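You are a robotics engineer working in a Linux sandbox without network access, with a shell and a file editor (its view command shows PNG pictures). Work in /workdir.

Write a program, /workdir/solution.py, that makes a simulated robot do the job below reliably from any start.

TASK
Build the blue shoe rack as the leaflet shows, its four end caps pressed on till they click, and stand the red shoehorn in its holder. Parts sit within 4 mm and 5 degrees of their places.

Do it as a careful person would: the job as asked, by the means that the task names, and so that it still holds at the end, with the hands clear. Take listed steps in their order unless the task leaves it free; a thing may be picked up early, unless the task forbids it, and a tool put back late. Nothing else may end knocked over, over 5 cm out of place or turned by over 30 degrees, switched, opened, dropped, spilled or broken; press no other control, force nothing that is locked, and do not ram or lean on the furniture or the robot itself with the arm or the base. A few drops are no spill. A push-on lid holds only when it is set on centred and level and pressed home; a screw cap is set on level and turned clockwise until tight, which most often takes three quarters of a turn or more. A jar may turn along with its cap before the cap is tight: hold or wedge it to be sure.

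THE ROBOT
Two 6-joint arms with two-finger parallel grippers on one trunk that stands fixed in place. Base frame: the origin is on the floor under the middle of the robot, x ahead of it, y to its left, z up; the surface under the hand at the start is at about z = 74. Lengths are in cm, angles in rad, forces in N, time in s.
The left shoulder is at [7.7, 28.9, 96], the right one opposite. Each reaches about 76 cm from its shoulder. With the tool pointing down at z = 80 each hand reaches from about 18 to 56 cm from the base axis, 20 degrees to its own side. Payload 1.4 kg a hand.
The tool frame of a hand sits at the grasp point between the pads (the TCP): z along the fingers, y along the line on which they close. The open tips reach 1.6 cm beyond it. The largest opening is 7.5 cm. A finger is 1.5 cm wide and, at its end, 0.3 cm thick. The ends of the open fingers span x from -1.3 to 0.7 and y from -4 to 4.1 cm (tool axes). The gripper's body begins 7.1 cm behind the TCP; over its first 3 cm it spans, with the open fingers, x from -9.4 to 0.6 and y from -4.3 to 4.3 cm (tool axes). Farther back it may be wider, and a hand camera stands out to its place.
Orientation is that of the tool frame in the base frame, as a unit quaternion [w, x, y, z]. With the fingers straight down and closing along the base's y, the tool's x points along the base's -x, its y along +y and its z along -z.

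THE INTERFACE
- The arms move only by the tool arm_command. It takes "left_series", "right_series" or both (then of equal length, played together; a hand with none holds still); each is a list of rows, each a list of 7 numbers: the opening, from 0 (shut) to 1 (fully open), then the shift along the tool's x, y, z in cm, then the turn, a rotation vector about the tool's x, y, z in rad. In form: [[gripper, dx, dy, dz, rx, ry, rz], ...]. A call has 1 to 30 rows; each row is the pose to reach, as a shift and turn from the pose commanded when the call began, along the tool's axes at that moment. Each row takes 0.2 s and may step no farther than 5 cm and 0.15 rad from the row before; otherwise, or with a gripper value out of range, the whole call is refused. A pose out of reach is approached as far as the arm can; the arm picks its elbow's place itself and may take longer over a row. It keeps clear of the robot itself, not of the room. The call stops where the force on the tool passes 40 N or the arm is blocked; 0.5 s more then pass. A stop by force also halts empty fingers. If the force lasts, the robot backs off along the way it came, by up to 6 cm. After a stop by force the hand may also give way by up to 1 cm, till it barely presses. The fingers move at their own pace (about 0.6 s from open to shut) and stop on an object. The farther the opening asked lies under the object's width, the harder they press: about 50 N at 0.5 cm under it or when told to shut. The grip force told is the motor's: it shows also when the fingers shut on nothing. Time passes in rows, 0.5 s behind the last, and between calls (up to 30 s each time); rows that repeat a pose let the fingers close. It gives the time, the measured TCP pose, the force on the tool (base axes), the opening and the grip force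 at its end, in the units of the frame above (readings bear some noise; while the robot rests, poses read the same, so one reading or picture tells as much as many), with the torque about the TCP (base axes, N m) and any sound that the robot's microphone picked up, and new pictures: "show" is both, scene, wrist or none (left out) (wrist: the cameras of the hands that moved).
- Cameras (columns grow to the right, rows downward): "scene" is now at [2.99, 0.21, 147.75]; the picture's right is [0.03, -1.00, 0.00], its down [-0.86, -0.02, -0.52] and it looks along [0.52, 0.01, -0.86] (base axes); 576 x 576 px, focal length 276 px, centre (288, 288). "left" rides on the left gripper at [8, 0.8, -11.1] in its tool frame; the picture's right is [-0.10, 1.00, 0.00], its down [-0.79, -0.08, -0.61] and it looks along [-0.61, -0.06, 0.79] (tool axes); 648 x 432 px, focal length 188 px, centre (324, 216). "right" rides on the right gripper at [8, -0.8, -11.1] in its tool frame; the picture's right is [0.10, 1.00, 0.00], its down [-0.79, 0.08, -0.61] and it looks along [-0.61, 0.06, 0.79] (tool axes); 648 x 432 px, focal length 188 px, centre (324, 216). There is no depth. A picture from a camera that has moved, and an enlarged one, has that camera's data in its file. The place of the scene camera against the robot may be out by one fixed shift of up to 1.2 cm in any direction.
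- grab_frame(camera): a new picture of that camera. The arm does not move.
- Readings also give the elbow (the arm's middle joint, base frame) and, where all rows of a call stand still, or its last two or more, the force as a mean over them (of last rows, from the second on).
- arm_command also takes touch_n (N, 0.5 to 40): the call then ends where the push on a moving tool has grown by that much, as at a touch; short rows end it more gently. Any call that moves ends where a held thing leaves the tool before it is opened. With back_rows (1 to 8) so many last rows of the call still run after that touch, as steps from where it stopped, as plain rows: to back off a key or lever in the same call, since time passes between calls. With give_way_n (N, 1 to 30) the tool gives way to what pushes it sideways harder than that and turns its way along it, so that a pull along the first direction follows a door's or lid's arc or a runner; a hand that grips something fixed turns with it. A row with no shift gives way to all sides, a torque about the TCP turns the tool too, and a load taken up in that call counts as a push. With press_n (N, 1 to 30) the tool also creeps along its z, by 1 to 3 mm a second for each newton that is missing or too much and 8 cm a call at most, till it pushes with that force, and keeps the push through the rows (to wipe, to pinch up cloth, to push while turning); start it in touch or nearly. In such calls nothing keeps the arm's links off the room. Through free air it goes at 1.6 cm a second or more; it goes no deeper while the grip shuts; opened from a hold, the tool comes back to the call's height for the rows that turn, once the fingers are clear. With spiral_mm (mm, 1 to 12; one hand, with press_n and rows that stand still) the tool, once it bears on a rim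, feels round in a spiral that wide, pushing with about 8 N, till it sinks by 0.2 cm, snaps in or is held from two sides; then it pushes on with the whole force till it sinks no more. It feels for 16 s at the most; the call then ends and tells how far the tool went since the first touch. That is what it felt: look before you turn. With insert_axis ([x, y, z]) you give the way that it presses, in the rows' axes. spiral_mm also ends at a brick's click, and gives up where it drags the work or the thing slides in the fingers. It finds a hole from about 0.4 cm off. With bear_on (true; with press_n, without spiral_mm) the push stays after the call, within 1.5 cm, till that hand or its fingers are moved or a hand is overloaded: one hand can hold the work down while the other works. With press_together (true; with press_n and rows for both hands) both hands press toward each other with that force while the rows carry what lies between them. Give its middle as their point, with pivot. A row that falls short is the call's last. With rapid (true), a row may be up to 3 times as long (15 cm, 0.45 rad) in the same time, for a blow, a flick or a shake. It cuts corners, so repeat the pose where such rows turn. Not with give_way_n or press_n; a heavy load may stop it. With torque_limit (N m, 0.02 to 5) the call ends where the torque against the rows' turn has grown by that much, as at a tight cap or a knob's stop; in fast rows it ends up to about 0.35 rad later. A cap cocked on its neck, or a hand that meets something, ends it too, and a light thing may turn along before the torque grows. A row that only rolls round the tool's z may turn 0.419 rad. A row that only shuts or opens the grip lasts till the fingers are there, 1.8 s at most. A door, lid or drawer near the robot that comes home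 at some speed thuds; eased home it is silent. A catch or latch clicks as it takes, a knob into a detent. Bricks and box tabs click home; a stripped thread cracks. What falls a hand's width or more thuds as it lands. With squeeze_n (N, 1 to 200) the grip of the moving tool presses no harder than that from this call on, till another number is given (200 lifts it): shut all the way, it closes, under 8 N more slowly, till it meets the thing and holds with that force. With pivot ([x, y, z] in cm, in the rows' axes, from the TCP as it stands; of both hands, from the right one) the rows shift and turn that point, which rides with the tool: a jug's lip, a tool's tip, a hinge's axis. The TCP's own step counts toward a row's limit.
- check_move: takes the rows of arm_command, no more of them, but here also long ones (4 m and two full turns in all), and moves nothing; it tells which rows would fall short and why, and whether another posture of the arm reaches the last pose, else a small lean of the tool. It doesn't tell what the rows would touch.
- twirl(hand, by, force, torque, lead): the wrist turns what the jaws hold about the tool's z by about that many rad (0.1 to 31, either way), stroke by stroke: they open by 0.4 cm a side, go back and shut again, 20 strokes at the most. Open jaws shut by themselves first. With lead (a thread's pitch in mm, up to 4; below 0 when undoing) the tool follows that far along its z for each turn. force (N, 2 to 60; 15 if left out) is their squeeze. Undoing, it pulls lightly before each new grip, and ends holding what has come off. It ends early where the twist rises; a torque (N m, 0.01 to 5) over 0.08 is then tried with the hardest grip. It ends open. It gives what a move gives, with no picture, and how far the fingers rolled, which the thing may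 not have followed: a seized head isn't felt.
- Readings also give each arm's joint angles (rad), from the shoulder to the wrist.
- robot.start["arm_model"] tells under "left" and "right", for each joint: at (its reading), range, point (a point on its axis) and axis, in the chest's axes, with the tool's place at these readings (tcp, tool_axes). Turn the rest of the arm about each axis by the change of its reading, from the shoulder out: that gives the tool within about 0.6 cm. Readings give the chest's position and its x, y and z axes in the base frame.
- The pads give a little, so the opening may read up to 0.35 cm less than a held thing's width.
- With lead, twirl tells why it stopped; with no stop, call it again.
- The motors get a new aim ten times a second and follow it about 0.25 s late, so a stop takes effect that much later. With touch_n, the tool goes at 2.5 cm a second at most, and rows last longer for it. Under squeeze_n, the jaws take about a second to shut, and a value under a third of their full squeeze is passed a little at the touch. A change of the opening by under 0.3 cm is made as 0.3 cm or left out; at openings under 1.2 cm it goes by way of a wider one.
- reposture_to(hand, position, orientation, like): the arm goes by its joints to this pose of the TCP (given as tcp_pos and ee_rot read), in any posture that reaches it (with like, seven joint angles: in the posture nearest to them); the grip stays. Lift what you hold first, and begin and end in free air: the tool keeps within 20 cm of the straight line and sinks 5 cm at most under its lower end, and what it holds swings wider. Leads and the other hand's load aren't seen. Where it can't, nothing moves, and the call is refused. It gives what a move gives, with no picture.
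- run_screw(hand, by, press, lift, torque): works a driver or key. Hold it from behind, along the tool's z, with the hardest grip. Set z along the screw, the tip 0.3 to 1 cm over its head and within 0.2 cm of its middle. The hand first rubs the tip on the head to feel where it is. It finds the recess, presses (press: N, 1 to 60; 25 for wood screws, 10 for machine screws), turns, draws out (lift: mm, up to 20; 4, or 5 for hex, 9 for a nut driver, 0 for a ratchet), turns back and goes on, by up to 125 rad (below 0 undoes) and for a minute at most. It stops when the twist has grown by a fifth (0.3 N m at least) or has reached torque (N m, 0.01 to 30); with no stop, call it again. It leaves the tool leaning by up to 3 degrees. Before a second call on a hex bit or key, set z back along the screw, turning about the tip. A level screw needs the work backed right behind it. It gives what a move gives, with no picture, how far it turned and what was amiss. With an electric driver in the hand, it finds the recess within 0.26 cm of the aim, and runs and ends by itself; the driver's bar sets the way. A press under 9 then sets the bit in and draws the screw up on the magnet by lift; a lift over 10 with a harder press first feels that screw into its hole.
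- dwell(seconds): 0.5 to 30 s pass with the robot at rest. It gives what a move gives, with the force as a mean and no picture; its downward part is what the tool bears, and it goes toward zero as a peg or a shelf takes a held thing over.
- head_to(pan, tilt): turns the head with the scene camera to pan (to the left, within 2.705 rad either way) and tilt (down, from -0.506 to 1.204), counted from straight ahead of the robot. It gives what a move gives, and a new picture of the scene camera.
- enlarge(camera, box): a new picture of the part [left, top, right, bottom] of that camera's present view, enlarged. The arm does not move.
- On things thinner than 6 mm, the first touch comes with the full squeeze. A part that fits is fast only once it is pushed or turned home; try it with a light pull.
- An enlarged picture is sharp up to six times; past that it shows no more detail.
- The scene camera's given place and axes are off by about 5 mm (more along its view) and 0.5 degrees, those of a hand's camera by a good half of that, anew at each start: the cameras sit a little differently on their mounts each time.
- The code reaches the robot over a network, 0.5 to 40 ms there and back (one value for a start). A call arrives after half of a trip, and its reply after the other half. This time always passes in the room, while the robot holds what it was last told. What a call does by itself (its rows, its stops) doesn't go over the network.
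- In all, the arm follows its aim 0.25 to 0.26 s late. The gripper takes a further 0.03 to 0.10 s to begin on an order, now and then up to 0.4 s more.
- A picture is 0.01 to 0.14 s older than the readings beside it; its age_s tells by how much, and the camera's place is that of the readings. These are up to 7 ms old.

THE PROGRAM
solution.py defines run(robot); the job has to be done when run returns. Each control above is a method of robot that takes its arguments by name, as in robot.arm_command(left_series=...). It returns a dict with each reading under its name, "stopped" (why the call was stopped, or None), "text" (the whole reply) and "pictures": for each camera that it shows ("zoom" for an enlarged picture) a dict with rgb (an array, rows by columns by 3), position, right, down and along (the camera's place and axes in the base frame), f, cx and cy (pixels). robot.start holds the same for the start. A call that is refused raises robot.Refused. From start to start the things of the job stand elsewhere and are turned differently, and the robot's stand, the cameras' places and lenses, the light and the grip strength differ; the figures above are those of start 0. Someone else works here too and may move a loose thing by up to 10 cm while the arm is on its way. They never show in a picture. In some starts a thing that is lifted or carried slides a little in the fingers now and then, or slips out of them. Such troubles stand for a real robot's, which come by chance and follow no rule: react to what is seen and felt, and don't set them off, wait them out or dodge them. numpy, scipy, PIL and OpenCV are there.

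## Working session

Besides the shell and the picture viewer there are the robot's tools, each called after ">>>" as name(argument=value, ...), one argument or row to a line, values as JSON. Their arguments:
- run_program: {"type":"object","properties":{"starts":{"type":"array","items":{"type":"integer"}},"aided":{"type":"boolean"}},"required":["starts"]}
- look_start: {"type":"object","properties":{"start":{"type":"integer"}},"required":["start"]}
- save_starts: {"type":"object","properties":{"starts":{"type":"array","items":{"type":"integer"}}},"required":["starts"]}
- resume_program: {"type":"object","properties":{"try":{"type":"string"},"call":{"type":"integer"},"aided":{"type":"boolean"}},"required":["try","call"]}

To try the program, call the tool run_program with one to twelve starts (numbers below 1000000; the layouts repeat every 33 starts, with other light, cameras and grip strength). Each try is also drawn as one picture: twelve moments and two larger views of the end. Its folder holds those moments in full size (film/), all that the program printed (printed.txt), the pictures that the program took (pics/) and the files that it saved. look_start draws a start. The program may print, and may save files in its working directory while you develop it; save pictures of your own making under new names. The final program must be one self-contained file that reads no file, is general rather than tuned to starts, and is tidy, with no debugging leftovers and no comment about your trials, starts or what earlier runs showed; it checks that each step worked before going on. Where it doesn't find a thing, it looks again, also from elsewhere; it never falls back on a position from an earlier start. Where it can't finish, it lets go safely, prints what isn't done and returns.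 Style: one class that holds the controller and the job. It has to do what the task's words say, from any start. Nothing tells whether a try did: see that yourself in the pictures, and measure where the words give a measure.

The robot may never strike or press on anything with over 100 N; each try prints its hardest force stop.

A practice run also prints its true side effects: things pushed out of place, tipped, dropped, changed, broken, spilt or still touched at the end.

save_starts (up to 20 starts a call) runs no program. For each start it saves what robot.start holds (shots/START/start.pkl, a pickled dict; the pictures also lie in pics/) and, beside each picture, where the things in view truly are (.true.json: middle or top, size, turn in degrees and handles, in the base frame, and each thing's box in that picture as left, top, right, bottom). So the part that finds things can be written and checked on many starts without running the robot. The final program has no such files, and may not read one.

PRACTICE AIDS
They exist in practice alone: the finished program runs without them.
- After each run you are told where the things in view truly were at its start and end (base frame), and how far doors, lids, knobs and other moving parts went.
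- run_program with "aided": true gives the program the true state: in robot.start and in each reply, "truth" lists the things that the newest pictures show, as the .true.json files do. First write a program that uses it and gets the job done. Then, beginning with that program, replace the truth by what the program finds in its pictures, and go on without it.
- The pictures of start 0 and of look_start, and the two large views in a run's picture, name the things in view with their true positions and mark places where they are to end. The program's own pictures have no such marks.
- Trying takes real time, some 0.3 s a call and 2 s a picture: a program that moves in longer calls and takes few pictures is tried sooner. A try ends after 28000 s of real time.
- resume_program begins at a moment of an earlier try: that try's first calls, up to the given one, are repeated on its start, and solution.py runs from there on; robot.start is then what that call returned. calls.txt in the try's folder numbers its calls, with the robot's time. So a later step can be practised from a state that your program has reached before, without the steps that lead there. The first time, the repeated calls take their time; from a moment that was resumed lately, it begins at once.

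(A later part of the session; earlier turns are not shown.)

```bash
cd /workdir && sed -n 1,420p src/f_job.py
```

```text
# ---------------------------------------------------------------- the job

TRIES = 4
Plan = namedtuple("Plan", "cost arm part grip goal")


class Setback(Exception):
    """A step went wrong, and may be tried again after a new look at the table."""


def camera_pose(picture):
    axes = np.stack([picture[name] for name in ("right", "down", "along")], 1)
    return pose(picture["position"], Rotation.from_matrix(axes).as_matrix())


def obstacle(T, low, high):
    return Body(T, Shape("grey", [(low, high)], solids=[corners(low, high)]))


class ShoeRack:
    """Controls the robot and does the job."""
    NUDGED = (0.25, 0.25, 0, 0, 0, 0.015)
    LEANING = (0.08, 0.08, 0.03, 0.02, 0.07, 0.03)
    ROUGH = (1.0, 1.0, 0, 0, 0, 0.06)
    SLID = np.array([0.15, 0.015, 0.15, 0.003, 0.06, 0.003])
    PRESS = 33
    WORK, WORK_RANGE = np.array([38.0, -6.0, -0.87]), np.array([4.0, 6.0, 0.35])

    def __init__(self, robot):
        self.robot, self.belief, self.reply = robot, Belief(), robot.start
        self.left, self.right = self.arms = [Arm(side, robot.start["arm_model"][side]) for side in ("left", "right")]
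        self.head, self.lenses = self.belief.add(Body(np.eye(4)), (0.7, 0.7, 0.9, 0.009, 0.009, 0.009)), {}
        for arm in self.arms:
            self.belief.add(arm, Arm.SPREAD)
            self.belief.add(arm.camera, (0.25, 0.25, 0.25, 0.005, 0.005, 0.005))
            arm.take_readings(robot.start, self.belief)
            arm.aim = arm.read
            arm.camera.T = inv(arm.read) @ camera_pose(robot.start["pictures"][arm.side])
            self.lenses[arm.side] = View(robot.start["pictures"][arm.side], arm.camera)
        self.scenery = [obstacle(np.eye(4), (-20, -48, 0), (16.5, 48, 90))]
        self.things, self.steps = [], leaflet_steps()
        self.seats = list(itertools.chain(*self.steps.values()))
        self.foot = self.tray = self.stand = None
        self.clicked = False

    # ------------------------------------------------------------ moving

    def command(self, arm, reads):
        """Sends the tool through poses, given as its readings should show them, and tells whether it got through."""
        rows = np.c_[np.full(len(reads), arm.opening / arm.WIDEST), gap(arm.aim, np.array(reads))]
        self.reply = reply = self.robot.arm_command(**{arm.side + "_series": rows.tolist()})
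        arm.take_readings(reply, self.belief)
        arm.aim = arm.read if reply["stopped"] else reads[-1]
        self.clicked |= bool(re.search("heard.*(snap|click)", reply["text"]))
        if arm.held and arm.width < arm.held.kind.width - 0.45:
            part, arm.held = arm.held, None
            self.lose(part)
            raise Setback("the %s slipped out of the fingers" % part.kind.name)
        return not reply["stopped"]

    def follow(self, arm, poses, trust=1.0):
        """Sends the tool through true poses. Later moves make up for a share, trust, of what it ends up trailing by."""
        reads, stations = [arm.aim], arm.read_pose(np.array([*poses, poses[-1], poses[-1]]))
        self.need(size(gap(stations[-1], poses[-1])[:3]) < 12 and arm.inverse(poses[-1])[1] > -0.3, "a pose is out of reach")
        for read in stations:
            reads += between(reads[-1], read, 4.0, 0.12)
        arrived = all(self.command(arm, reads[k:k + 24]) for k in range(1, len(reads), 24))
        arm.allow_for_trailing(trust)
        return arrived

    def move(self, arm, T, pace=1.5, trust=1.0):
        """Moves the tool straight to a pose, by pace cm a row."""
        return self.follow(arm, between(arm.true_pose(arm.aim), T, pace, 0.06), trust)

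    def settle(self, arm, T, within, points=((0, 0, 0),)):
        """Brings the tool to a pose exactly, so that some points of its frame miss their places by less than within.

        Friction makes each joint trail its command. It trails by about the same amount each time it arrives from
        the same side, so the tool comes from above with every joint, as it does when it goes on downward.
        """
        q, above = arm.inverse(np.array([T, raised(T, 1.3)]))[0]
        extra = np.sign(above - q + 0.003) * np.maximum(arm.PLAY - np.abs(above - q), 0)
        dip = (apply(T, points) - apply(arm.forward(q + extra), points))[:, 2].max()
        above = above + (above - q) * max(dip, 0) / 1.3
        back = above + extra - q
        if size(gap(arm.T, T)[:3]) > 3:
            self.move(arm, raised(T, 1.0))
        for _ in range(5):
            self.follow(arm, arm.forward([above, *(q + share * back for share in (1, 1, 0.7, 0.45, 0.25, 0.1, 0))]), 0)
            miss = size((apply(arm.T, points) - apply(T, points)) * [1, 1, 0.3]).max()
            arm.allow_for_trailing(np.interp(miss, (0.12, 0.35), (0.4, 0.9)))
            if miss < within:
                break

    def travel(self, arm, q):
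        """Takes the arm round all obstacles to the joint angles q, with the other arm parked."""
        other = self.arms[arm is self.left]
        if size((other.joints() - other.PARK) * other.STRIDE) > 6 and q is not arm.PARK:
            self.travel(other, other.PARK)
        route = self.room(arm, [arm.held]).path(arm, arm.joints(), q, arm.hand_balls())
        if route is None:
            raise Setback("no free way for the %s arm" % arm.side)
        joints = []
        for a, b in chain(list(route)):
            count = int(max(size((b - a) * arm.STRIDE) / 2.6, np.abs(b - a).sum() / 0.085)) + 3
            share = np.arange(1, count + 1) / count
            joints += [a + s * (b - a) for s in share - 0.06 * np.sin(2 * np.pi * share)]
        if not self.follow(arm, arm.forward(joints)):
            raise Setback("the %s arm was stopped on its way" % arm.side)

    def go(self, arm, T):
        self.travel(arm, arm.inverse(T)[0])

    def park(self):
        for arm in self.arms:
            if size((arm.joints() - arm.PARK) * arm.STRIDE) > 6:
                self.travel(arm, arm.PARK)

    def set_fingers(self, arm, opening):
        arm.opening = opening
        self.command(arm, [arm.aim] * 5)

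    def room(self, arm, without=(), imagined=(), least=Room.ROOMY):
        """What the arm has to keep clear of while the other one is parked."""
        other = self.arms[arm is self.left]
        balls = other.balls(other.PARK)
        bodies = [body for body in self.things if body not in without]
        return Room(bodies + self.scenery + list(imagined), balls[balls[:, 3] > 1], least)

    # ------------------------------------------------------------ looking

    def view(self, arm=None, around=None, border=0.0):
        """A picture from an arm's camera, or else the head's, enlarged round some points if they are given."""
        name = arm.side if arm else "scene"
        lens = self.lenses[name]
        if around is None:
            picture = self.robot.grab_frame(camera=name)["pictures"][name]
        else:
            pixels, depth = lens.project(np.reshape(around, (-1, 3)))
            half = ((np.ptp(pixels, axis=0) / 2 + border * lens.f / max(depth.min(), 3)) / lens.size).max()
            half = np.ceil(np.clip(half, 1 / 12, 1 / 2) * 72) / 72 * lens.size
            centre = np.clip((pixels.min(0) + pixels.max(0)) / 2, half, lens.size - half).round()
            picture = self.robot.enlarge(camera=name, box=np.r_[centre - half, centre + half].round().tolist())["pictures"]["zoom"]
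        balls = np.vstack([each.balls(each.joints()) for each in self.arms if each is not arm])
        return View(picture, lens.camera, self.things + ([arm, *arm.fingers] if arm else []), balls)

    def observe(self, views, targets, landmarks=()):
        """Fits the targets and landmarks to the views, and keeps the result if every target matches."""
        fit = Fit(self.belief, views, list(dict.fromkeys([*targets, *landmarks]))).solve(*targets)
        matched = all(fit.share(body) > body.shape.match * (0.6 if body.parent in self.arms else 1) for body in targets)
        fit.accept() if matched else fit.undo()
        return matched

    def add(self, shape, T=np.eye(4), parent=None, kind=None, spread=(0,) * 6):
        self.things.append(self.belief.add(Body(T, shape, parent, kind), spread))
        return self.things[-1]

    def lose(self, part):
        """Gives up on where a part is, so that it is looked for anew."""
        part.put(part.world())
        if part is not self.foot:
            self.things.remove(part)

    def riders(self, body):
        return [thing for thing in self.things if body in thing.lineage()]

    def find(self, body, view, arm=None):
        """Searches a view of the table for a body that lies on it, and fits it in an enlarged picture."""
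        family = self.riders(body)
        chart = Chart(view, [thing for thing in self.things if thing not in family] + self.scenery[2:3])
        yaws = [0.0] if body.shape is CAP else degrees(0, 175, 5)
        for score, T in chart.places(body.shape, np.eye(4), yaws, 3):
            if score < 0.25:
                break
            body.put(T)
            zoom, shares = self.view(arm, body.hull(), 5), []
            targets = [thing for thing in family if thing.kind is not RAILS]
            guesses = [T] if body.shape in (CAP, TRAY) else [T, T @ turned(2, np.pi)]
            for guess in guesses:
                body.put(guess)
                self.belief.doubt(body, self.ROUGH, afresh=True)
                fit = Fit(self.belief, [zoom], targets).search().refine()
                shares.append(fit.share())
                fit.undo()
            body.put(guesses[np.argmax(shares)])
            self.belief.doubt(body, self.ROUGH, afresh=True)
            if self.observe([zoom], [body], targets):
                return True
        return False

    def overlook(self, arm, point, side=0.0):
        """Takes an arm's camera to where it looks down on a point of the table, and gives its view."""
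        heading = np.arctan2(*(point[:2] - arm.base[:2])[::-1]) + side
        tools = np.array([tool((*(point[:2] - back * np.array([np.cos(yaw), np.sin(yaw)])), TABLE + 25), yaw, tilt)
                          for yaw in heading + np.radians([0, -20, 20]) for back in (12, 6, 18, 26) for tilt in (0, 0.3)])
        self.go(arm, tools[self.room(arm).strain(arm, tools, arm.opening).argmin()])
        return self.view(arm)

    def loose(self, kind):
        return [thing for thing in self.things if thing.kind is kind and thing not in self.seated(kind)]

    def seated(self, *kinds):
        return [seat.part for seat in self.seats if seat.part and seat.kind in kinds]

    def discover(self, kind, count, view, arm=None):
        """Adds parts of a kind that lie in view, until so many are known."""
        while sum(thing.kind is kind for thing in self.things) < count:
            if not self.find(self.add(kind.shape, kind=kind), view, arm):
                self.things.pop()
                break

    def survey(self):
        """Raises the arms out of the head's view, finds the things, and learns how the hands' cameras sit."""
        picture = self.robot.head_to(pan=0.0, tilt=0.95)["pictures"]["scene"]
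        self.head.T, self.lenses["scene"] = camera_pose(picture), View(picture, self.head)
        for arm in self.arms:
            self.move(arm, raised(arm.T, max(0, TABLE + 30 - arm.T[2, 3])), 3)
        self.park()
        for arm in self.arms:
            self.observe([self.view(arm, np.vstack([finger.hull()[:4] for finger in arm.fingers]), 2)], arm.fingers)
        view = self.view()
        self.foot = self.add(FOOT, kind=BASES)
        self.need(self.find(self.foot, view), "the foot is not to be seen")
        self.tray = self.add(TRAY)
        for y in TRAY_SLOTS:
            self.add(RAIL, pose((0, y, 2.0)) @ LYING, self.tray, RAILS, (0.02, 0.03, 0.05, 0.002, 0.002, 0))
        self.need(self.find(self.tray, view), "the rails are not to be seen")
        self.stand = self.add(STAND)
        self.add(HORN, flat(STAND_SLOTS[0], 0, STAND_FLOOR, -np.pi / 2), self.stand, HORNS, self.LEANING)
        for x in STAND_SLOTS[1:]:
            self.add(POST, pose((x, 0, STAND_FLOOR)), self.stand, POSTS, (0.04, 0.04, 0.02, 0.004, 0.004, 0))
        self.need(self.find(self.stand, view), "the posts are not to be seen")
        chart = Chart(view, self.things)
        edge, half = chart.leaflet()
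        self.scenery += [obstacle(chart.wall(self.stand.hull()[:, 1].min())[1], (-60, -30, 0), (60, 0.5, 100)),
                         obstacle(edge, (0, -half, 0), (20, half, 35)),
                         obstacle(flat(45, self.tray.hull()[:, 1].max() + 6, TABLE), (-30, 0, 0), (50, 40, 18))]
        self.discover(FRAMES, 2, view)
        self.discover(CAPS, 4, view)
        for arm, holder in zip(self.arms, (self.tray, self.stand)):
            for target in (self.foot, holder):
                self.observe([self.overlook(arm, target.middle())], [target], [self.foot, holder, *self.loose(FRAMES)])

    def review(self):
        """Parks the arms, checks that the things on the table are where they were, and finds those that are not."""
        self.park()
        view, moved = self.view(), []
        for body in [thing for thing in self.things if thing.parent is None]:
            self.belief.doubt(body, self.NUDGED)
            if view.in_sight(body) and not self.observe([self.view(None, body.hull(), 4)], [body]):
                moved.append(body)
        self.things = [thing for thing in self.things if thing not in moved or thing.kind in (None, BASES)]
        for body in moved:
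            if body in self.things:
                self.need(self.find(body, view), "the foot, the rails or the posts are no longer to be seen")
        self.discover(FRAMES, 2, view)
        self.discover(CAPS, 4, view)

    def look_for(self, kind):
        """Searches for a missing frame or cap with the hands' cameras, from one side after another."""
        count = len(self.seated(kind)) + 1
        for point in ((55, -28), (58, -5), (50, 15), (35, -35), (32, 20), (68, -35), (68, 5)):
            if not self.loose(kind):
                arm = self.arms[point[1] < 0]
                self.discover(kind, count, self.overlook(arm, np.array(point, float)), arm)

    @staticmethod
    def need(condition, otherwise):
        if not condition:
            raise Setback(otherwise)

    # ------------------------------------------------------------ planning

    def plans(self, part, goals, imagined=(), without=()):
        """For each goal pose, the cheapest way for one arm to take the part there with one grip."""
        kind, best = part.kind, [Plan(np.inf, None, part, None, goal) for goal in goals]
        for arm in self.arms:
            room = self.room(arm, [part, *without], imagined)
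            costs, tools = room.stances(arm, kind, part.world(), kind.opening)
            costs = costs + kind.costs
            for k, goal in enumerate(goals if np.isfinite(costs).any() else ()):
                total = costs + room.stances(arm, kind, goal, kind.slack, costs < costs.min() + 8)[0]
                if total.min() < best[k].cost:
                    best[k] = Plan(total.min(), arm, part, inv(part.world()) @ tools[total.argmin()], goal)
        return best

    def handiness(self, part, imagined=(), without=()):
        """The least cost at which an arm could take hold of the part."""
        kind, rooms = part.kind, {arm: self.room(arm, [part, *without], imagined) for arm in self.arms}
        return min((room.stances(arm, kind, part.world(), kind.opening)[0] + kind.costs).min() for arm, room in rooms.items())

    def free_spots(self, part, imagined, count):
        """Poses in which the part could lie on the table with room round it, the handiest first."""
        yaws = [0.0] if part.kind is CAPS else degrees(0, 340, 20)
        x, y, yaw = (grid.ravel() for grid in np.meshgrid(np.arange(25, 62, 2.0), np.arange(-48, 40, 2.0), yaws))
        spots = flat(x, y, TABLE, yaw) @ part.kind.rests[0]
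        points = apply(spots, part.shape.balls[:, :3])
        room = Room([body for body in self.things if body is not part] + self.scenery + list(imagined))
        space = (room.distance(points) - part.shape.balls[:, 3]).min(1)
        ranks = np.hypot(x - 34, y + 28) / 10 + np.maximum(6 - space, 0)
        ranks[(space < 1.8) | (points[..., 0].min(1) < 24)] = np.inf
        chosen = []
        while len(chosen) < count and np.isfinite(ranks.min()):
            k = ranks.argmin()
            chosen.append(spots[k])
            ranks[(np.hypot(x - x[k], y - y[k]) < 7) & (yaw == yaw[k])] = np.inf
        return chosen

    def stopover(self, part, goals, imagined=()):
        """The cheapest way to lay the part on the table so that it can go on to one of the goals from there."""
        best, least = None, np.inf
        for plan in sorted(self.plans(part, self.free_spots(part, imagined, 60)), key=lambda plan: plan.cost):
            if plan.cost < least:
                ghost = Body(plan.goal, part.shape, kind=part.kind)
                cost = plan.cost + min(onward.cost for onward in self.plans(ghost, goals, imagined, [part]))
                if cost < least - 0.5:
                    best, least = plan, cost
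        return least, best

    # ------------------------------------------------------------ handling

    def landmarks(self, part):
        root = part.lineage()[-1]
        return [root] if part.kind is RAILS and root is self.tray else [part, root]

    def pick(self, plan):
        """Takes hold of a part, steered by the hand's camera, and lifts it."""
        arm, part, kind = plan.arm, plan.part, plan.part.kind
        arm.opening = kind.opening
        self.go(arm, part.world() @ plan.grip @ BACK_OFF)
        self.belief.doubt(part.lineage()[-1], self.NUDGED)
        targets = self.landmarks(part)
        if kind is HORNS:
            self.belief.doubt(part, self.LEANING, part.world())
        for _ in range(3):
            self.need(self.observe([self.view(arm)], targets[:1], targets), "the %s is not where it was" % kind.name)
            miss = size(gap(arm.T, part.world() @ plan.grip @ BACK_OFF)[:3])
            self.settle(arm, part.world() @ plan.grip @ BACK_OFF, 0.2)
            if miss < 1:
                break
        self.need(self.move(arm, raised(part.world() @ plan.grip, 0.15)), "the hand was stopped at the %s" % kind.name)
        self.observe([self.view(arm)], targets[:1], targets)
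        if size(gap(arm.T, part.world() @ plan.grip)[:3]) > 0.22:
            self.settle(arm, part.world() @ plan.grip, 0.15)
        self.set_fingers(arm, 0)
        self.need(abs(arm.width - kind.width) < 0.6, "the fingers missed the %s" % kind.name)
        arm.held = part
        self.belief.attach(part, arm)
        miss = gap(np.eye(4), part.T @ plan.grip)
        part.T = step(miss * [1, 0, 1, 0, 1, 0]) @ inv(plan.grip)
        self.belief.doubt(part, (0.03, 0.05, 0.03, 0.015, 0.01, 0.015), arm.T)
        self.need(self.move(arm, raised(arm.T, kind.rise)), "the %s could not be lifted" % kind.name)

    def let_go(self, arm, parent):
        part, arm.held = arm.held, None
        self.set_fingers(arm, part.kind.slack)
        self.belief.attach(part, parent)
        self.move(arm, arm.T @ BACK_OFF)

    def best_turn(self, arm, goal):
        """The goal pose of the held part, turned so that the arm reaches it best."""
        part = arm.held
        goals = goal @ part.kind.turns
        costs = self.room(arm, [part], least=Room.TIGHT).station(arm, part.kind, goals @ inv(part.T), part.kind.slack)
        if not np.isfinite(costs).any():
            self.put_away(arm)
            raise Setback("the %s needs a new grip" % part.kind.name)
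        return goals[costs.argmin()]

    def set_down(self, arm, goal):
        """Lays the held part on the table at a pose."""
        part, goal = arm.held, self.best_turn(arm, goal)
        self.go(arm, raised(goal, part.kind.rise) @ inv(part.T))
        self.belief.doubt(part, self.SLID, arm.T)
        self.observe([self.view(arm)], [part])
        self.move(arm, raised(goal, 1.2) @ inv(part.T))
        self.move(arm, raised(goal, 0.05) @ inv(part.T), 0.5, trust=0)
        self.let_go(arm, None)
        part.put(goal)
        self.belief.doubt(part, (0.5, 0.5, 0, 0, 0, 0.03), afresh=True)
        self.need(self.observe([self.view(arm)], [part]), "the %s did not come to lie as meant" % part.kind.name)

    def shift(self, plan):
        """Moves a part to another place on the table."""
        self.pick(plan)
        self.belief.doubt(plan.part, (0.1, 0.1, 0.1, 0.05, 0.03, 0.02), plan.arm.T)
        self.observe([self.view(plan.arm)], [plan.part])
        self.set_down(plan.arm, plan.goal)

    def put_away(self, arm):
        """Lays the held part on any free spot that the arm reaches with its present grip."""
        part = arm.held
        spots = np.array(self.free_spots(part, (), 200))[:, None] @ part.kind.turns[None, ::3]
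        costs = self.room(arm, [part]).station(arm, part.kind, spots @ inv(part.T), part.kind.slack)
        self.need(np.isfinite(costs).any(), "there is no room to lay the %s down" % part.kind.name)
        self.set_down(arm, spots.reshape(-1, 4, 4)[costs.argmin()])

    # ------------------------------------------------------------ fitting parts to the rack

    def place_of(self, seat):
        """The pose of a seat in the room, moved along with the parts that bear it."""
        T = self.foot.T @ seat.T
        bearers = [each for each in self.seats if each.kind is seat.bearer and each.part]
        if not bearers:
            return T
        meant, actual = apply(raised(T, seat.kind.depth), seat.kind.joints), []
        for point in meant:
            bearer = min(bearers, key=lambda each: size((self.foot.T @ each.T)[:2, 3] - point[:2]))
            actual.append(apply(bearer.part.world() @ inv(self.foot.T @ bearer.T), point))
        (ax, ay, _), (bx, by, _) = meant[-1] - meant[0], actual[-1] - actual[0]
        yaw = np.arctan2(ax * by - ay * bx, ax * bx + ay * by)
        return pose(T[:3, 3] + np.mean(actual - meant, 0), spin(2, yaw) @ T[:3, :3])

    def watch(self, arm, part):
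        """Fits a part at its seat, and the rack, to pictures from both hands and the head."""
        joints = apply(part.world(), part.kind.joints)
        views = [self.view(arm), self.view(self.arms[arm is self.left], joints, 12)]
        views += [self.view(None, joint, 6) for joint in joints]
```

```bash
cd /workdir && sed -n '421,$p' src/f_job.py
```

```text
        if part.kind is not RAILS:
            views += [self.view(arm, joint, 3.5) for joint in joints]
        return self.observe(views, [self.foot, part], self.seated(POSTS, FRAMES))

    def jolt(self, share):
        """Allows for the rack having been pushed or shaken."""
        self.belief.doubt(self.foot, share * np.array(self.NUDGED))
        for post in self.seated(POSTS):
            self.belief.doubt(post, share * np.array([0.01, 0.01, 0, 0.008, 0.008, 0]), post.world())
        for frame in self.seated(FRAMES):
            self.belief.doubt(frame, share * np.array([0.12, 0.12, 0, 0, 0, 0.008]))

    @staticmethod
    def miss(part, T, upward=1.0):
        """How far the points at which a part meets the rack are from where the pose T has them, at the most."""
        here, there = apply(part.world(), part.kind.joints), apply(T, part.kind.joints)
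        return min(size((here - ends) * [1, 1, upward]).max() for ends in (there, there[::-1]))

    def sight(self, arm, part, slid):
        """Looks at a part at its seat, allowing for some sliding in the fingers, and for much more if it isn't found."""
        for share in (slid, 3):
            self.belief.doubt(part, share * self.SLID, arm.T)
            self.jolt(share)
            if self.watch(arm, part):
                return True
        return False

    def line_up(self, arm, over):
        """Brings the held part, by sight, to hover exactly at the mouth of its seat. over gives its pose at a height."""
        part, kind = arm.held, arm.held.kind
        for slid in (1, 0.1, 0.1, 0.1, 0.1):
            self.need(self.sight(arm, part, slid), "the %s and its seat are not to be seen" % kind.name)
            hover = over(kind.depth + 0.35)
            miss = self.miss(part, hover, 0.3)
            if miss > kind.play:
                self.settle(arm, hover @ inv(part.T), kind.play, apply(part.T, kind.joints))
            if miss < 0.25:
                break
        self.need(miss < 0.8, "the %s cannot be lined up with its seat" % kind.name)

    def lower(self, arm, over):
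        """Lowers the held part toward its seat until it meets something, and tells how deep it got."""
        part, kind = arm.held, arm.held.kind
        for depth in np.minimum((0.15 + kind.shove, 0.7 + kind.shove, 2.2, 3.2, np.inf), kind.depth):
            self.move(arm, over(kind.depth - depth) @ inv(part.T), 0.25, trust=0)
            reached = over(kind.depth)[2, 3] - part.world()[2, 3]
            allowed = 0.15 if arm.force[2] > 22 * kind.shove else kind.shove * (1 + 0.3 * depth)
            if depth == kind.depth or depth - reached > allowed:
                return reached

    def shows_inside(self, arm, over):
        """Whether the cameras show every joint of the held part well inside its seat."""
        part, kind = arm.held, arm.held.kind
        seen = self.sight(arm, part, 0.6)
        return seen and self.miss(part, over(0), 0) < 0.5 and self.miss(part, over(0)) < kind.depth - kind.caught

    def insert(self, arm, seat):
        """Sets the held part lightly on its seat, again and again until it sinks in."""
        part, kind = arm.held, arm.held.kind
        upright = self.place_of(seat)
        offset = inv(upright) @ self.best_turn(arm, upright @ kind.release)

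        def over(height):
            return raised(self.place_of(seat) @ offset, height)

        self.go(arm, over(kind.rise) @ inv(part.T))
        for _ in range(12):
            self.line_up(arm, over)
            if self.lower(arm, over) > kind.caught and self.shows_inside(arm, over) or self.clicked:
                return
            self.move(arm, raised(arm.T, over(kind.depth + 1.2)[2, 3] - part.world()[2, 3]), 0.8, trust=0)
            self.settle(arm, over(kind.depth + 0.6) @ inv(part.T), 0.3)
        raise Setback("the %s would not go into its seat" % kind.name)

    def press(self, arm):
        """Presses straight down, harder and harder, until something clicks or the force is reached.

        The arm bends aside under the load, so each push is aimed against what it has strayed so far.
        """
        start, against = arm.T, np.zeros(6)
        for depth in np.arange(0.4, 7.5, 0.4):
            self.follow(arm, [raised(start @ step(against), -depth)], trust=0)
            level = raised(start, arm.T[2, 3] - start[2, 3])
            if self.clicked or arm.force[2] > self.PRESS or self.reply["stopped"] or size(gap(start, arm.T)[:3]) > 1.8:
                break
            against = (against - 0.7 * gap(level, arm.T)) * (depth + 0.8) / (depth + 0.4)
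        self.move(arm, raised(level, 0.2), 0.6, trust=0)

    def press_from_above(self, arm, cap):
        """Presses on the top of a cap with the tips of the shut fingers."""
        self.set_fingers(arm, 0)
        touch = pose(apply(cap.world(), (0, 0, CAP_HEIGHT)), arm.T[:3, :3]) @ pose((-0.4, 0, -1.65))
        self.settle(arm, raised(touch, 0.4), 0.2)
        self.press(arm)
        self.move(arm, arm.T @ BACK_OFF)

    def fetch(self, kind, goal):
        """Picks up a loose part of a kind with a grip that suits the goal, by way of the table if need be."""
        if kind in (FRAMES, CAPS):
            self.look_for(kind)
        parts = [part for part in self.loose(kind) if self.miss(part, goal) < 3] or self.loose(kind)
        self.need(parts, "no %s is to be seen" % kind.name)
        plan = min((self.plans(part, [goal])[0] for part in parts), key=lambda plan: plan.cost)
        if plan.cost > 9 and kind in (FRAMES, CAPS):
            cost, detour = min((self.stopover(part, [goal]) for part in parts), key=lambda way: way[0])
            if cost < plan.cost + 4 and np.isfinite(cost):
                self.shift(detour)
                plan = self.plans(detour.part, [goal])[0]
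        self.need(np.isfinite(plan.cost), "no %s can be brought to its seat" % kind.name)
        self.pick(plan)
        return plan.arm

    def fit_part(self, seat):
        """Takes a loose part to a seat of the rack, and checks that it sits there."""
        kind = seat.kind
        arm = next((arm for arm in self.arms if arm.held), None) or self.fetch(kind, self.place_of(seat) @ kind.release)
        part, self.clicked = arm.held, False
        self.insert(arm, seat)
        if kind is CAPS and not self.clicked:
            self.press(arm)
        self.let_go(arm, self.foot)
        self.check_seat(arm, part, seat)
        for _ in range(3):
            if kind is CAPS and not self.clicked:
                self.press_from_above(arm, part)
                self.check_seat(arm, part, seat)
        self.need(self.clicked if kind is CAPS else self.miss(part, self.place_of(seat)) < 0.35, "the %s does not sit" % kind.name)
        seat.part = part

    def check_seat(self, arm, part, seat):
        """Finds a part that has been let go at its seat."""
        part.put(self.place_of(seat), self.foot)
        self.belief.doubt(part, (0.1, 0.1, 0.2, 0.01, 0.01, 0.01), afresh=True)
        if part.kind is HORNS:
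            self.belief.doubt(part, self.LEANING, part.world())
        self.jolt(1)
        if not self.watch(arm, part):
            self.jolt(4)
            if not self.watch(arm, part) and not self.clicked:
                self.lose(part)
                raise Setback("the %s is not at its seat" % part.kind.name)

    # ------------------------------------------------------------ the steps

    def skeleton(self, T, *kinds):
        """The foot with its parts of some kinds, as they would stand if it lay at the pose T."""
        return [Body(T, FOOT)] + [Body(place, kind.shape) for kind in kinds for place in self.places_for(kind, T)]

    def places_for(self, kind, T):
        return [T @ seat.T for seat in self.seats if seat.kind is kind]

    def foot_goals(self, middle, spread):
        """Poses for the foot round a middle (x, y, yaw), the best first, each with the small parts that are in its way."""
        offsets = np.array(list(itertools.product(np.linspace(-1.5, 1.5, 15), repeat=3)))
        offsets = offsets[size(offsets) < 1.6]
        x, y, yaw = (middle + offsets * spread).T
        goals, small = flat(x, y, TABLE, yaw), self.loose(FRAMES) + self.loose(CAPS)
        points, radii = apply(goals, FOOT.balls[:, :3]), FOOT.balls[:, 3]
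        fixed = Room([body for body in self.things if body not in [self.foot, *small]] + self.scenery)
        space = (fixed.distance(points) - radii).min(1)
        outside = [np.maximum(np.abs(apply(inv(goals), part.hull())[..., :2]) - [14.8, 11.2], 0) for part in small]
        in_way = np.array([np.minimum(size(out).min(1), (Room([part]).distance(points) - radii).min(1)) < 2
                           for part, out in zip(small, outside)]).reshape(-1, len(goals))
        ranks = size(offsets) ** 2 + 1.5 * in_way.sum(0) + np.maximum(4 - space, 0)
        return [(goals[k], list(itertools.compress(small, in_way[:, k]))) for k in np.argsort(ranks) if space[k] > 1.5][:25]

    def foot_plans(self):
        """Moves that bring the foot toward the work place: it is turned in two stages if need be, and its way is cleared first."""
        work = flat(*self.WORK[:2], TABLE, self.WORK[2])
        halfway = self.WORK + (0, 0, yaw_of(inv(work) @ self.foot.T) / 2)
        for middle, spread in ((self.WORK, self.WORK_RANGE), (halfway, self.WORK_RANGE * (2.5, 2, 1))):
            for goal, blockers in self.foot_goals(middle, spread):
                plan = self.plans(self.foot, [goal], without=blockers)[0]
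                if plan.arm and blockers:
                    yield self.clear_away(blockers[0], goal if middle is self.WORK else work, Body(goal, FOOT))
                elif plan.arm:
                    yield plan

    def place_foot(self):
        """Brings the foot to where both arms reach all its seats."""
        for _ in range(10):
            offset = np.r_[self.foot.T[:2, 3] - self.WORK[:2], wrap(yaw_of(self.foot.T) - self.WORK[2])]
            if size(offset / self.WORK_RANGE) < 1.8:
                return
            plan = next(filter(None, self.foot_plans()), None)
            self.need(plan, "the foot cannot be brought within reach")
            self.shift(plan)
        raise Setback("the foot does not stay within reach")

    def clear_away(self, part, T, *imagined):
        """A plan that lays a frame or a cap where it is handy for a rack at the pose T."""
        rack = self.skeleton(T, POSTS, *[FRAMES] * (part.kind is CAPS))
        return self.stopover(part, self.places_for(part.kind, T), [*rack, *imagined])[1]

    def attempt(self, action, *arguments):
        """Tries an action until it works, with a new look at the table after each setback."""
        for tries in range(1, TRIES + 1):
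            try:
                if tries > 1:
                    self.review()
                return action(*arguments)
            except Setback as setback:
                print("Setback:", setback)
                if tries == TRIES:
                    raise

    def make_way(self):
        """Moves frames and caps that the growing rack would put out of reach."""
        for part in self.loose(FRAMES) + self.loose(CAPS):
            rack = self.skeleton(self.foot.T, POSTS, *[FRAMES] * (part.kind is CAPS))
            if self.handiness(part, rack, self.loose(POSTS)) > max(self.handiness(part) + 2, 6):
                plan = self.clear_away(part, self.foot.T)
                if plan:
                    self.shift(plan)

    def build(self):
        if not self.foot:
            self.survey()
        if not self.seated(RAILS):
            self.attempt(self.place_foot)
        for seats in self.steps.values():
            kind, untouched = seats[0].kind, not any(seat.part for seat in seats)
            if kind is POSTS and untouched:
                self.attempt(self.make_way)
            if kind in (FRAMES, CAPS) and untouched:
                self.attempt(self.review)
            base = self.arms[kind is not RAILS].base
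            for seat in sorted(seats, key=lambda seat: -size(self.place_of(seat)[:3, 3] - base)):
                if not seat.part:
                    self.attempt(self.fit_part, seat)
        self.park()

    def give_up(self, reason):
        """Lets go safely, takes the hands clear, and tells what is not done."""
        missing = [name for name, seats in self.steps.items() if not all(seat.part for seat in seats)]
        print("Not finished: %s. Not done: %s." % (reason, ", ".join(missing)))
        for arm in self.arms:
            with contextlib.suppress(Setback, self.robot.Refused):
                if arm.held:
                    self.put_away(arm)
        with contextlib.suppress(Setback, self.robot.Refused):
            self.park()

    def work(self):
        try:
            self.build()
        except (Setback, self.robot.Refused) as trouble:
            self.give_up(trouble)


def run(robot):
    ShoeRack(robot).work()
```

```bash
cd /workdir && cat dev/debug.py dev/build.sh dev/ed.py dev/load.py dev/s.sh dev/resume.sh dev/o.py dev/q4.py; ls runs | tail -30; nproc
```

```text
# ================================================================ development only
import pickle, sys, time, types, os, traceback, functools
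np.set_printoptions(precision=2, suppress=True, linewidth=200)
_log = open("log.txt", "w", buffering=1)
_state = dict(n=0, truth=[], calls=0, depth=0)
_NAMES = {id(v): k for k, v in list(globals().items()) if isinstance(v, Shape)}
def _name(b): return _NAMES.get(id(b.shape), "fing" if b.shape else "cam")
def L(*a): print("%4.0f" % _state.get("t", 0), " " * _state["depth"] + " ".join(map(str, a)), file=_log)
def _pose(T): return "(%.1f %.1f %.1f|%.0f)" % (*T[:3, 3], np.degrees(yaw_of(T)))
def _tool(T): return "(%.1f %.1f %.1f|h%.0f t%.0f l%.0f)" % (*T[:3, 3], np.degrees(np.arctan2(-T[0, 1], T[1, 1])), np.degrees(np.arccos(-T[2, 2].clip(-1, 1))), np.degrees(np.arcsin(T[2, 1])))
def _fmt(a):
    if isinstance(a, Plan): return "Plan(%.1f %s %s@%s ->%s)" % (a.cost, a.arm and a.arm.side, _name(a.part), a.arm and _tool(a.part.world() @ a.grip), _pose(a.goal))
    if isinstance(a, Arm): return a.side
    if isinstance(a, Kind): return a.name
    if isinstance(a, Seat): return a.kind.name + _pose(a.T)
    if isinstance(a, Body): return _name(a) + _pose(a.world())
    if isinstance(a, np.ndarray) and a.shape == (4, 4): return _pose(a)
    if isinstance(a, tuple): return " ".join(map(_fmt, a))
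    if isinstance(a, (bool, np.bool_, str, type(None))): return str(a)
    if isinstance(a, float): return "%.2f" % a
    return ""
def _trace(name, result=False):
    f = getattr(ShoeRack, name, None)
    if f is None: return
    def g(self, *a, **k):
        if not result: L(name, _fmt(a), "c%d" % _state["calls"])
        _state["depth"] += 1
        try: r = f(self, *a, **k)
        except Setback as e: L("!! Setback", e); raise
        finally: _state["depth"] -= 1
        if result: L(name, _fmt(a), "=>", _fmt(r))
        return r
    setattr(ShoeRack, name, g)
for _n in "survey review place_foot fit_part pick shift set_down put_away insert let_go overlook make_way give_up press_from_above lose".split(): _trace(_n)
for _n in "find stopover press handiness".split(): _trace(_n, True)
def _wrap(cls, name):
    def deco(g):
        f = getattr(cls, name); setattr(cls, name, lambda self, *a, **k: g(f, self, *a, **k))
    return deco
@_wrap(ShoeRack, "command")
def _(f, self, arm, reads, **o):
    r = False
    try: r = f(self, arm, reads, **o)
    finally:
      if not r or o or _state.get("verbose") or "heard" in self.reply["text"] or "out of reach" in self.reply["text"]:
        L("cmd", len(reads), o, "at", arm.read[:3, 3], "lag", reads[-1][:3, 3] - arm.read[:3, 3], "F", arm.force, "w", arm.width, self.reply["stopped"], "|", " / ".join(l for l in self.reply["text"].split("\n") if not l.startswith(("left_", "right_", "t:", "chest", "head", "right joints", "left joints")))[:300])
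    return r
@_wrap(ShoeRack, "lower")
def _(f, self, arm, over, *a):
    F = arm.force; p = arm.held; e = (apply(p.world(), p.kind.joints) - apply(over(p.kind.depth), p.kind.joints)).ravel(); r = f(self, arm, over, *a)
    L("LOWER", p.kind.name, "from", e, "got %.2f of %.1f" % (r, p.kind.depth), "trail", arm.read[:3, 3] - arm.aim[:3, 3], "F", F, "->", arm.force); return r
@_wrap(ShoeRack, "press")
def _(f, self, *a):
    _state["verbose"] = True; r = f(self, *a); _state["verbose"] = False; return r
_miss = ShoeRack.miss
def _logged_miss(part, T, *a):
    r = _miss(part, T, *a)
    if r < 5: L("miss %.2f" % r, (apply(part.world(), part.kind.joints) - apply(T, part.kind.joints)).ravel())
    return r
ShoeRack.miss = staticmethod(_logged_miss)
@_wrap(ShoeRack, "settle")
def _(f, self, arm, T, within, points=((0, 0, 0),)):
    c = _state["calls"]; r = f(self, arm, T, within, points); L("settle x%d" % (_state["calls"] - c), (apply(arm.T, points) - apply(T, points)).ravel()); return r
@_wrap(ShoeRack, "set_fingers")
def _(f, self, arm, o):
    r = f(self, arm, o); L("fingers", o, "->", arm.width, "F", arm.force); return r
@_wrap(Room, "path")
def _(f, self, arm, a, b, hand):
    r = f(self, arm, a, b, hand); L("path", arm.side, None if r is None else len(r), "to", _tool(arm.forward(b)), "gaps", self.clearance(arm, np.array([a, b]), hand)); return r
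_KEY = dict(FOOT="foot", FRAME="frame", RAIL="rail", POST="post", CAP="cap", HORN="horn")
def _truth(b):
    c = [np.array(t["centre"]) for t in _state["truth"] if _KEY.get(_name(b), "?") in t["name"]]
    return min(c, key=lambda c: size(c - b.middle())) if c else None
@_wrap(ShoeRack, "observe")
def _(f, self, views, targets, landmarks=()):
    _state["n"] += 1; n = _state["n"]
    bodies = list(dict.fromkeys([*targets, *landmarks]))
    def rel(): return [inv(views[0].camera.world()) @ b.world() for b in targets]
    before, fits = rel(), []
    blob = pickle.dumps(dict(belief=self.belief, targets=targets, landmarks=landmarks, things=self.things, arms=self.arms, truth=_state["truth"], views=[(v.raw, v.camera, v.solids, v.balls) for v in views])) if KEEP_FITS else None
    r = f(self, views, targets, landmarks)
    fit = _state["fit"]
    moves = ["%.2f" % size(apply(A, b.shape.middle) - apply(B, b.shape.middle)) for A, B, b in zip(before, rel(), targets)]
    shares = " ".join("%s %.2f/%d" % (_name(b), fit.share(b), sum(len(g) for o, g in fit.matches if o is b)) for b in bodies[:3])
    extra = ""
    for b in bodies[:2]:
        t, t0 = _truth(b), self.foot and _truth(self.foot)
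        if t is not None and b is not self.foot: extra += " | %s err %s" % (_name(b), b.middle() - t - (0 if t0 is None else (self.foot.middle() - t0) * [1, 1, 0]))
    L("obs#%d" % n, "OK" if r else "FAIL", shares, "moved", *moves, extra)
    ims = []
    for v in views:
        im = np.clip(v.rgb * 1.3, 0, 255).astype(np.uint8); F = Fit.__new__(Fit); F.views, F.targets = [v], bodies
        for _, b, e in F.visible_edges():
            for u in v.project(apply(b.world(), e[:, :3]))[0]: cv2.circle(im, (int(u[0] * 16), int(u[1] * 16)), 9, (255, 255, 0), -1, cv2.LINE_AA, 4)
        ims.append(cv2.resize(im, None, fx=432 / im.shape[0], fy=432 / im.shape[0], interpolation=cv2.INTER_AREA))
    cv2.imwrite("o%03d.jpg" % n, np.hstack(ims)[..., ::-1], [cv2.IMWRITE_JPEG_QUALITY, 85])
    if blob and (KEEP_FITS == "all" or not r): open("o%03d.pkl" % n, "wb").write(blob)
    return r
@_wrap(Fit, "solve")
def _(f, self, *a): _state["fit"] = self; return f(self, *a)
@_wrap(View, "__init__")
def _(f, self, picture, *a):
    f(self, picture, *a); self.raw = dict(picture, rgb=cv2.imencode(".jpg", np.asarray(picture["rgb"]), [cv2.IMWRITE_JPEG_QUALITY, 96, cv2.IMWRITE_JPEG_SAMPLING_FACTOR, cv2.IMWRITE_JPEG_SAMPLING_FACTOR_444])[1])
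class _Robot:
    def __init__(s, robot): s._r, s.start, s.Refused = robot, robot.start, robot.Refused
    def __getattr__(s, name):
        def call(**k):
            _state["calls"] += 1
            r = getattr(s._r, name)(**k); _state["t"] = r.get("t", _state.get("t", 0))
            if name != "arm_command" and "heard" in r["text"]: L("HEARD in", name, r["text"][-200:])
            if r.get("truth"):
                _state["truth"] = r["truth"] + (_state["truth"] if _state.get("still") else []); _state["still"] = True
            if name == "arm_command": _state["still"] = False
            return r
        return call
def _shared(name): return globals()[name]
for _k, _v in list(globals().items()):
    if isinstance(_v, (Shape, Kind)): _v._global = _k
def _reduce(self, protocol): return (_shared, (self._global,)) if hasattr(self, "_global") else object.__reduce_ex__(self, protocol)
Shape.__reduce_ex__ = Kind.__reduce_ex__ = _reduce
import copy, zlib, base64
def _checkpoint(job, tag):
    d = {k: v for k, v in job.__dict__.items() if k not in ("robot", "reply")}
    d["lenses"] = {k: copy.copy(v) for k, v in job.lenses.items()}
    for v in d["lenses"].values(): v.rgb = v.balanced = v.raw = None; v.maps = {}
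    open("ck%04d.pkl" % _state["calls"], "wb").write(zlib.compress(pickle.dumps(d))); L("checkpoint", _state["calls"], tag)
for _n in ("fit_part", "insert", "place_foot", "review", "let_go"):
    _wrap(ShoeRack, _n)(lambda f, self, *a, _n=_n, **k: (_checkpoint(self, _n), f(self, *a, **k))[1])
RESUME, BODY = None, lambda job: job.work()
def _resumed(robot):
    job = ShoeRack.__new__(ShoeRack); job.__dict__.update(pickle.loads(zlib.decompress(base64.b64decode(RESUME[1]))))
    job.robot, job.reply, _state["calls"] = robot, robot.start, RESUME[0]
    BODY(job)
_run = run
def run(robot):
    sys.modules[__name__] = types.ModuleType(__name__); sys.modules[__name__].__dict__.update(globals())
    try: (_resumed if RESUME else _run)(_Robot(robot))
    except Exception: L(traceback.format_exc()); print(traceback.format_exc()[-600:])
    L("end calls", _state["calls"])
KEEP_FITS = "all"

#!/bin/bash
cd /workdir; cat src/[a-f]_*.py > solution.py
if [ "$1" = dev ]; then cat dev/debug.py >> solution.py; shift; for l in "$@"; do echo "$l" >> solution.py; done; fi
python3 -m py_compile solution.py && wc -l solution.py && python3 dev/lint.py
def sub(f,a,b,n=1):
    f={'A':'a_geom','B':'b_shapes','C':'c_fit','D':'d_kin','F':'e_find','P':'e_plan','J':'f_job'}.get(f,f)
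    f='/workdir/src/%s.py'%f if '/' not in f else f
    s=open(f).read(); assert a in s,(f,a); assert n!=1 or s.count(a)==1,('ambiguous',a); open(f,'w').write(s.replace(a,b))
def between(f,a,b,new):
    f='/workdir/src/%s.py'%{'A':'a_geom','B':'b_shapes','C':'c_fit','D':'d_kin','F':'e_find','P':'e_plan','J':'f_job'}[f]
    s=open(f).read(); i=s.index(a); j=s.index(b,i); open(f,'w').write(s[:i]+new+s[j:])
from vis import *
import types
_m=types.ModuleType('<run_path>'); _m.__dict__.update(globals()); _m._shared=lambda n: globals()[n]; sys.modules['<run_path>']=_m
def load(run,n):
    d=pickle.load(open('%s/o%03d.pkl'%(sorted(glob.glob('/workdir/runs/%s*'%run))[0],n),'rb'))
    d['views']=[View(dict(p,rgb=cv2.imdecode(p['rgb'],1)),c,s,b) for p,c,s,b in d['views']]
    return d
import zlib
def ck(run,n):
    job=ShoeRack.__new__(ShoeRack); job.__dict__.update(pickle.loads(zlib.decompress(open('%s/ck%04d.pkl'%(sorted(glob.glob('/workdir/runs/%s*'%run))[0],n),'rb').read()))); return job
#!/bin/bash
# s.sh RUN_startS PATTERN BEFORE AFTER [max matches]
grep -v -E "checkpoint|^ *[0-9]+ +miss " /workdir/runs/$1/log.txt | grep -m ${5:-1} -E -B $3 -A $4 "$2" | sed -E 's/ +/ /g' | cut -c1-175
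#!/bin/bash
# dev/resume.sh RUN CALL [extra file]   -> solution.py that resumes from checkpoint
cd /workdir; dev/build.sh dev >/dev/null
python3 - "$@" <<'P'
import sys,glob,base64
f=sorted(glob.glob('/workdir/runs/%s*/ck%04d.pkl'%(sys.argv[1],int(sys.argv[2]))))[0]
with open('/workdir/solution.py','a') as o:
    o.write('RESUME = (%d, %r)\n'%(int(sys.argv[2]),base64.b64encode(open(f,'rb').read()).decode()))
    for x in sys.argv[3:]: o.write(open(x).read())
print('try',f.split('/')[-2],'call',int(sys.argv[2]))
P
python3 -m py_compile solution.py
import sys,cv2,glob,numpy as np
sys.path.insert(0,'/workdir/dev'); from mont import mont
d=sorted(glob.glob('/workdir/runs/%s*'%sys.argv[1]))[0]
ims=[cv2.imread('%s/o%03d.jpg'%(d,int(n)))[...,::-1] for n in sys.argv[2:]]
w=max(i.shape[1] for i in ims); cols=max(1,min(len(ims),1900//w))
mont(ims,cols,size=min(1,1750/w) if cols==1 else None)
from load import *
cases=[('021_start3',474,(47.2,-22.8,81.2),0,0),('021_start3',496,(29,-32,82.5),89,2),('021_start14',508,(25,-35.9,82.2),-90,10),('021_start3',496,None,0,0),('020_start2',258,None,0,0)]
if __name__=='__main__':
  for run,c,p,h,t in cases:
    job=ck(run,c); arm=job.right
    q=arm.PARK if p is None else arm.inverse(tool(p,np.radians(h),np.radians(t)))[0]
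    room=job.room(arm,[arm.held]); hand=arm.hand_balls()
    print(run,arm.joints(),q, room.clearance(arm,np.linspace(arm.joints(),q,12),hand).round(1))
    t0=time.time(); r=[room.path(arm,arm.joints(),q,hand) for _ in range(6)]; print([None if x is None else (len(x),int(size(np.diff(x,axis=0)*arm.STRIDE).sum())) for x in r],'%.1f'%((time.time()-t0)/6))
    up=arm.inverse(raised(arm.T,np.array([0,3,7,12,18,25.])));print(' up',up[1],room.clearance(arm,up[0],hand))
019_start0
019_start1
019_start2
019_start4
019_start6
019_start8
020_start0
020_start1
020_start10
020_start12
020_start15
020_start17
020_start19
020_start2
020_start3
020_start5
020_start7
020_start9
021_start0
021_start1
021_start11
021_start13
021_start14
021_start15
021_start16
021_start17
021_start18
021_start3
021_start5
021_start7
2
```

View /workdir/start0/pics/000_scene.png

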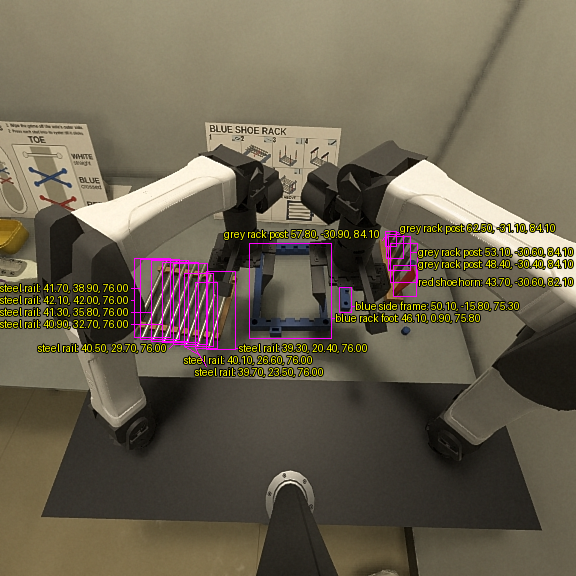

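```bash
cd /workdir && ls runs/021_start3 | head -30; ls runs/021_start3/*.png; for r in runs/021_* runs/020_*; do echo $r $(grep -c . $r/log.txt) ; grep -h "Setback:" $r/printed.txt | sort | uniq -c; done; df -h /workdir | tail -1
```

```text
calls.txt
ck0030.pkl
ck0040.pkl
ck0064.pkl
ck0070.pkl
ck0078.pkl
ck0102.pkl
ck0108.pkl
ck0117.pkl
ck0139.pkl
ck0145.pkl
ck0154.pkl
ck0178.pkl
ck0184.pkl
ck0197.pkl
ck0244.pkl
ck0250.pkl
ck0258.pkl
ck0288.pkl
ck0294.pkl
ck0303.pkl
ck0327.pkl
ck0333.pkl
ck0345.pkl
ck0367.pkl
ck0373.pkl
ck0385.pkl
ck0389.pkl
ck0403.pkl
ck0413.pkl
runs/021_start3/film.png
runs/021_start0 684
runs/021_start1 691
runs/021_start11 421
      4 Setback: no side frame can be brought to its seat
runs/021_start13 721
      1 Setback: the end cap is not where it was
      1 Setback: the fingers missed the end cap
runs/021_start14 744
      1 Setback: no free way for the right arm
      1 Setback: the side frame needs a new grip
runs/021_start15 734
runs/021_start16 715
      1 Setback: the end cap is not where it was
runs/021_start17 691
runs/021_start18 713
runs/021_start3 441
      3 Setback: no free way for the right arm
      1 Setback: the side frame is not where it was
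      1 Setback: the side frame needs a new grip
      1 Setback: the side frame slipped out of the fingers
runs/021_start5 698
runs/021_start7 707
      1 Setback: the side frame is not where it was
runs/020_start0 447
runs/020_start1 425
runs/020_start10 825
      1 Setback: the side frame slipped out of the fingers
      4 Setback: the side frame would not go into its seat
runs/020_start12 455
      1 Setback: the end cap is not where it was
runs/020_start15 382
      4 Setback: no post is to be seen
      1 Setback: the post is not at its seat
runs/020_start17 551
      3 Setback: the rail does not sit
runs/020_start19 434
      1 Setback: the rail slipped out of the fingers
runs/020_start2 335
      4 Setback: no free way for the right arm
      1 Setback: the rail does not sit
runs/020_start3 377
      3 Setback: no post is to be seen
      1 Setback: the post is not at its seat
      1 Setback: the rail does not sit
runs/020_start5 476
      1 Setback: the side frame slipped out of the fingers
runs/020_start7 357
      3 Setback: no post is to be seen
      1 Setback: the post is not at its seat
runs/020_start9 409
/dev/vda        252G  8.2G   73G  11% /
```

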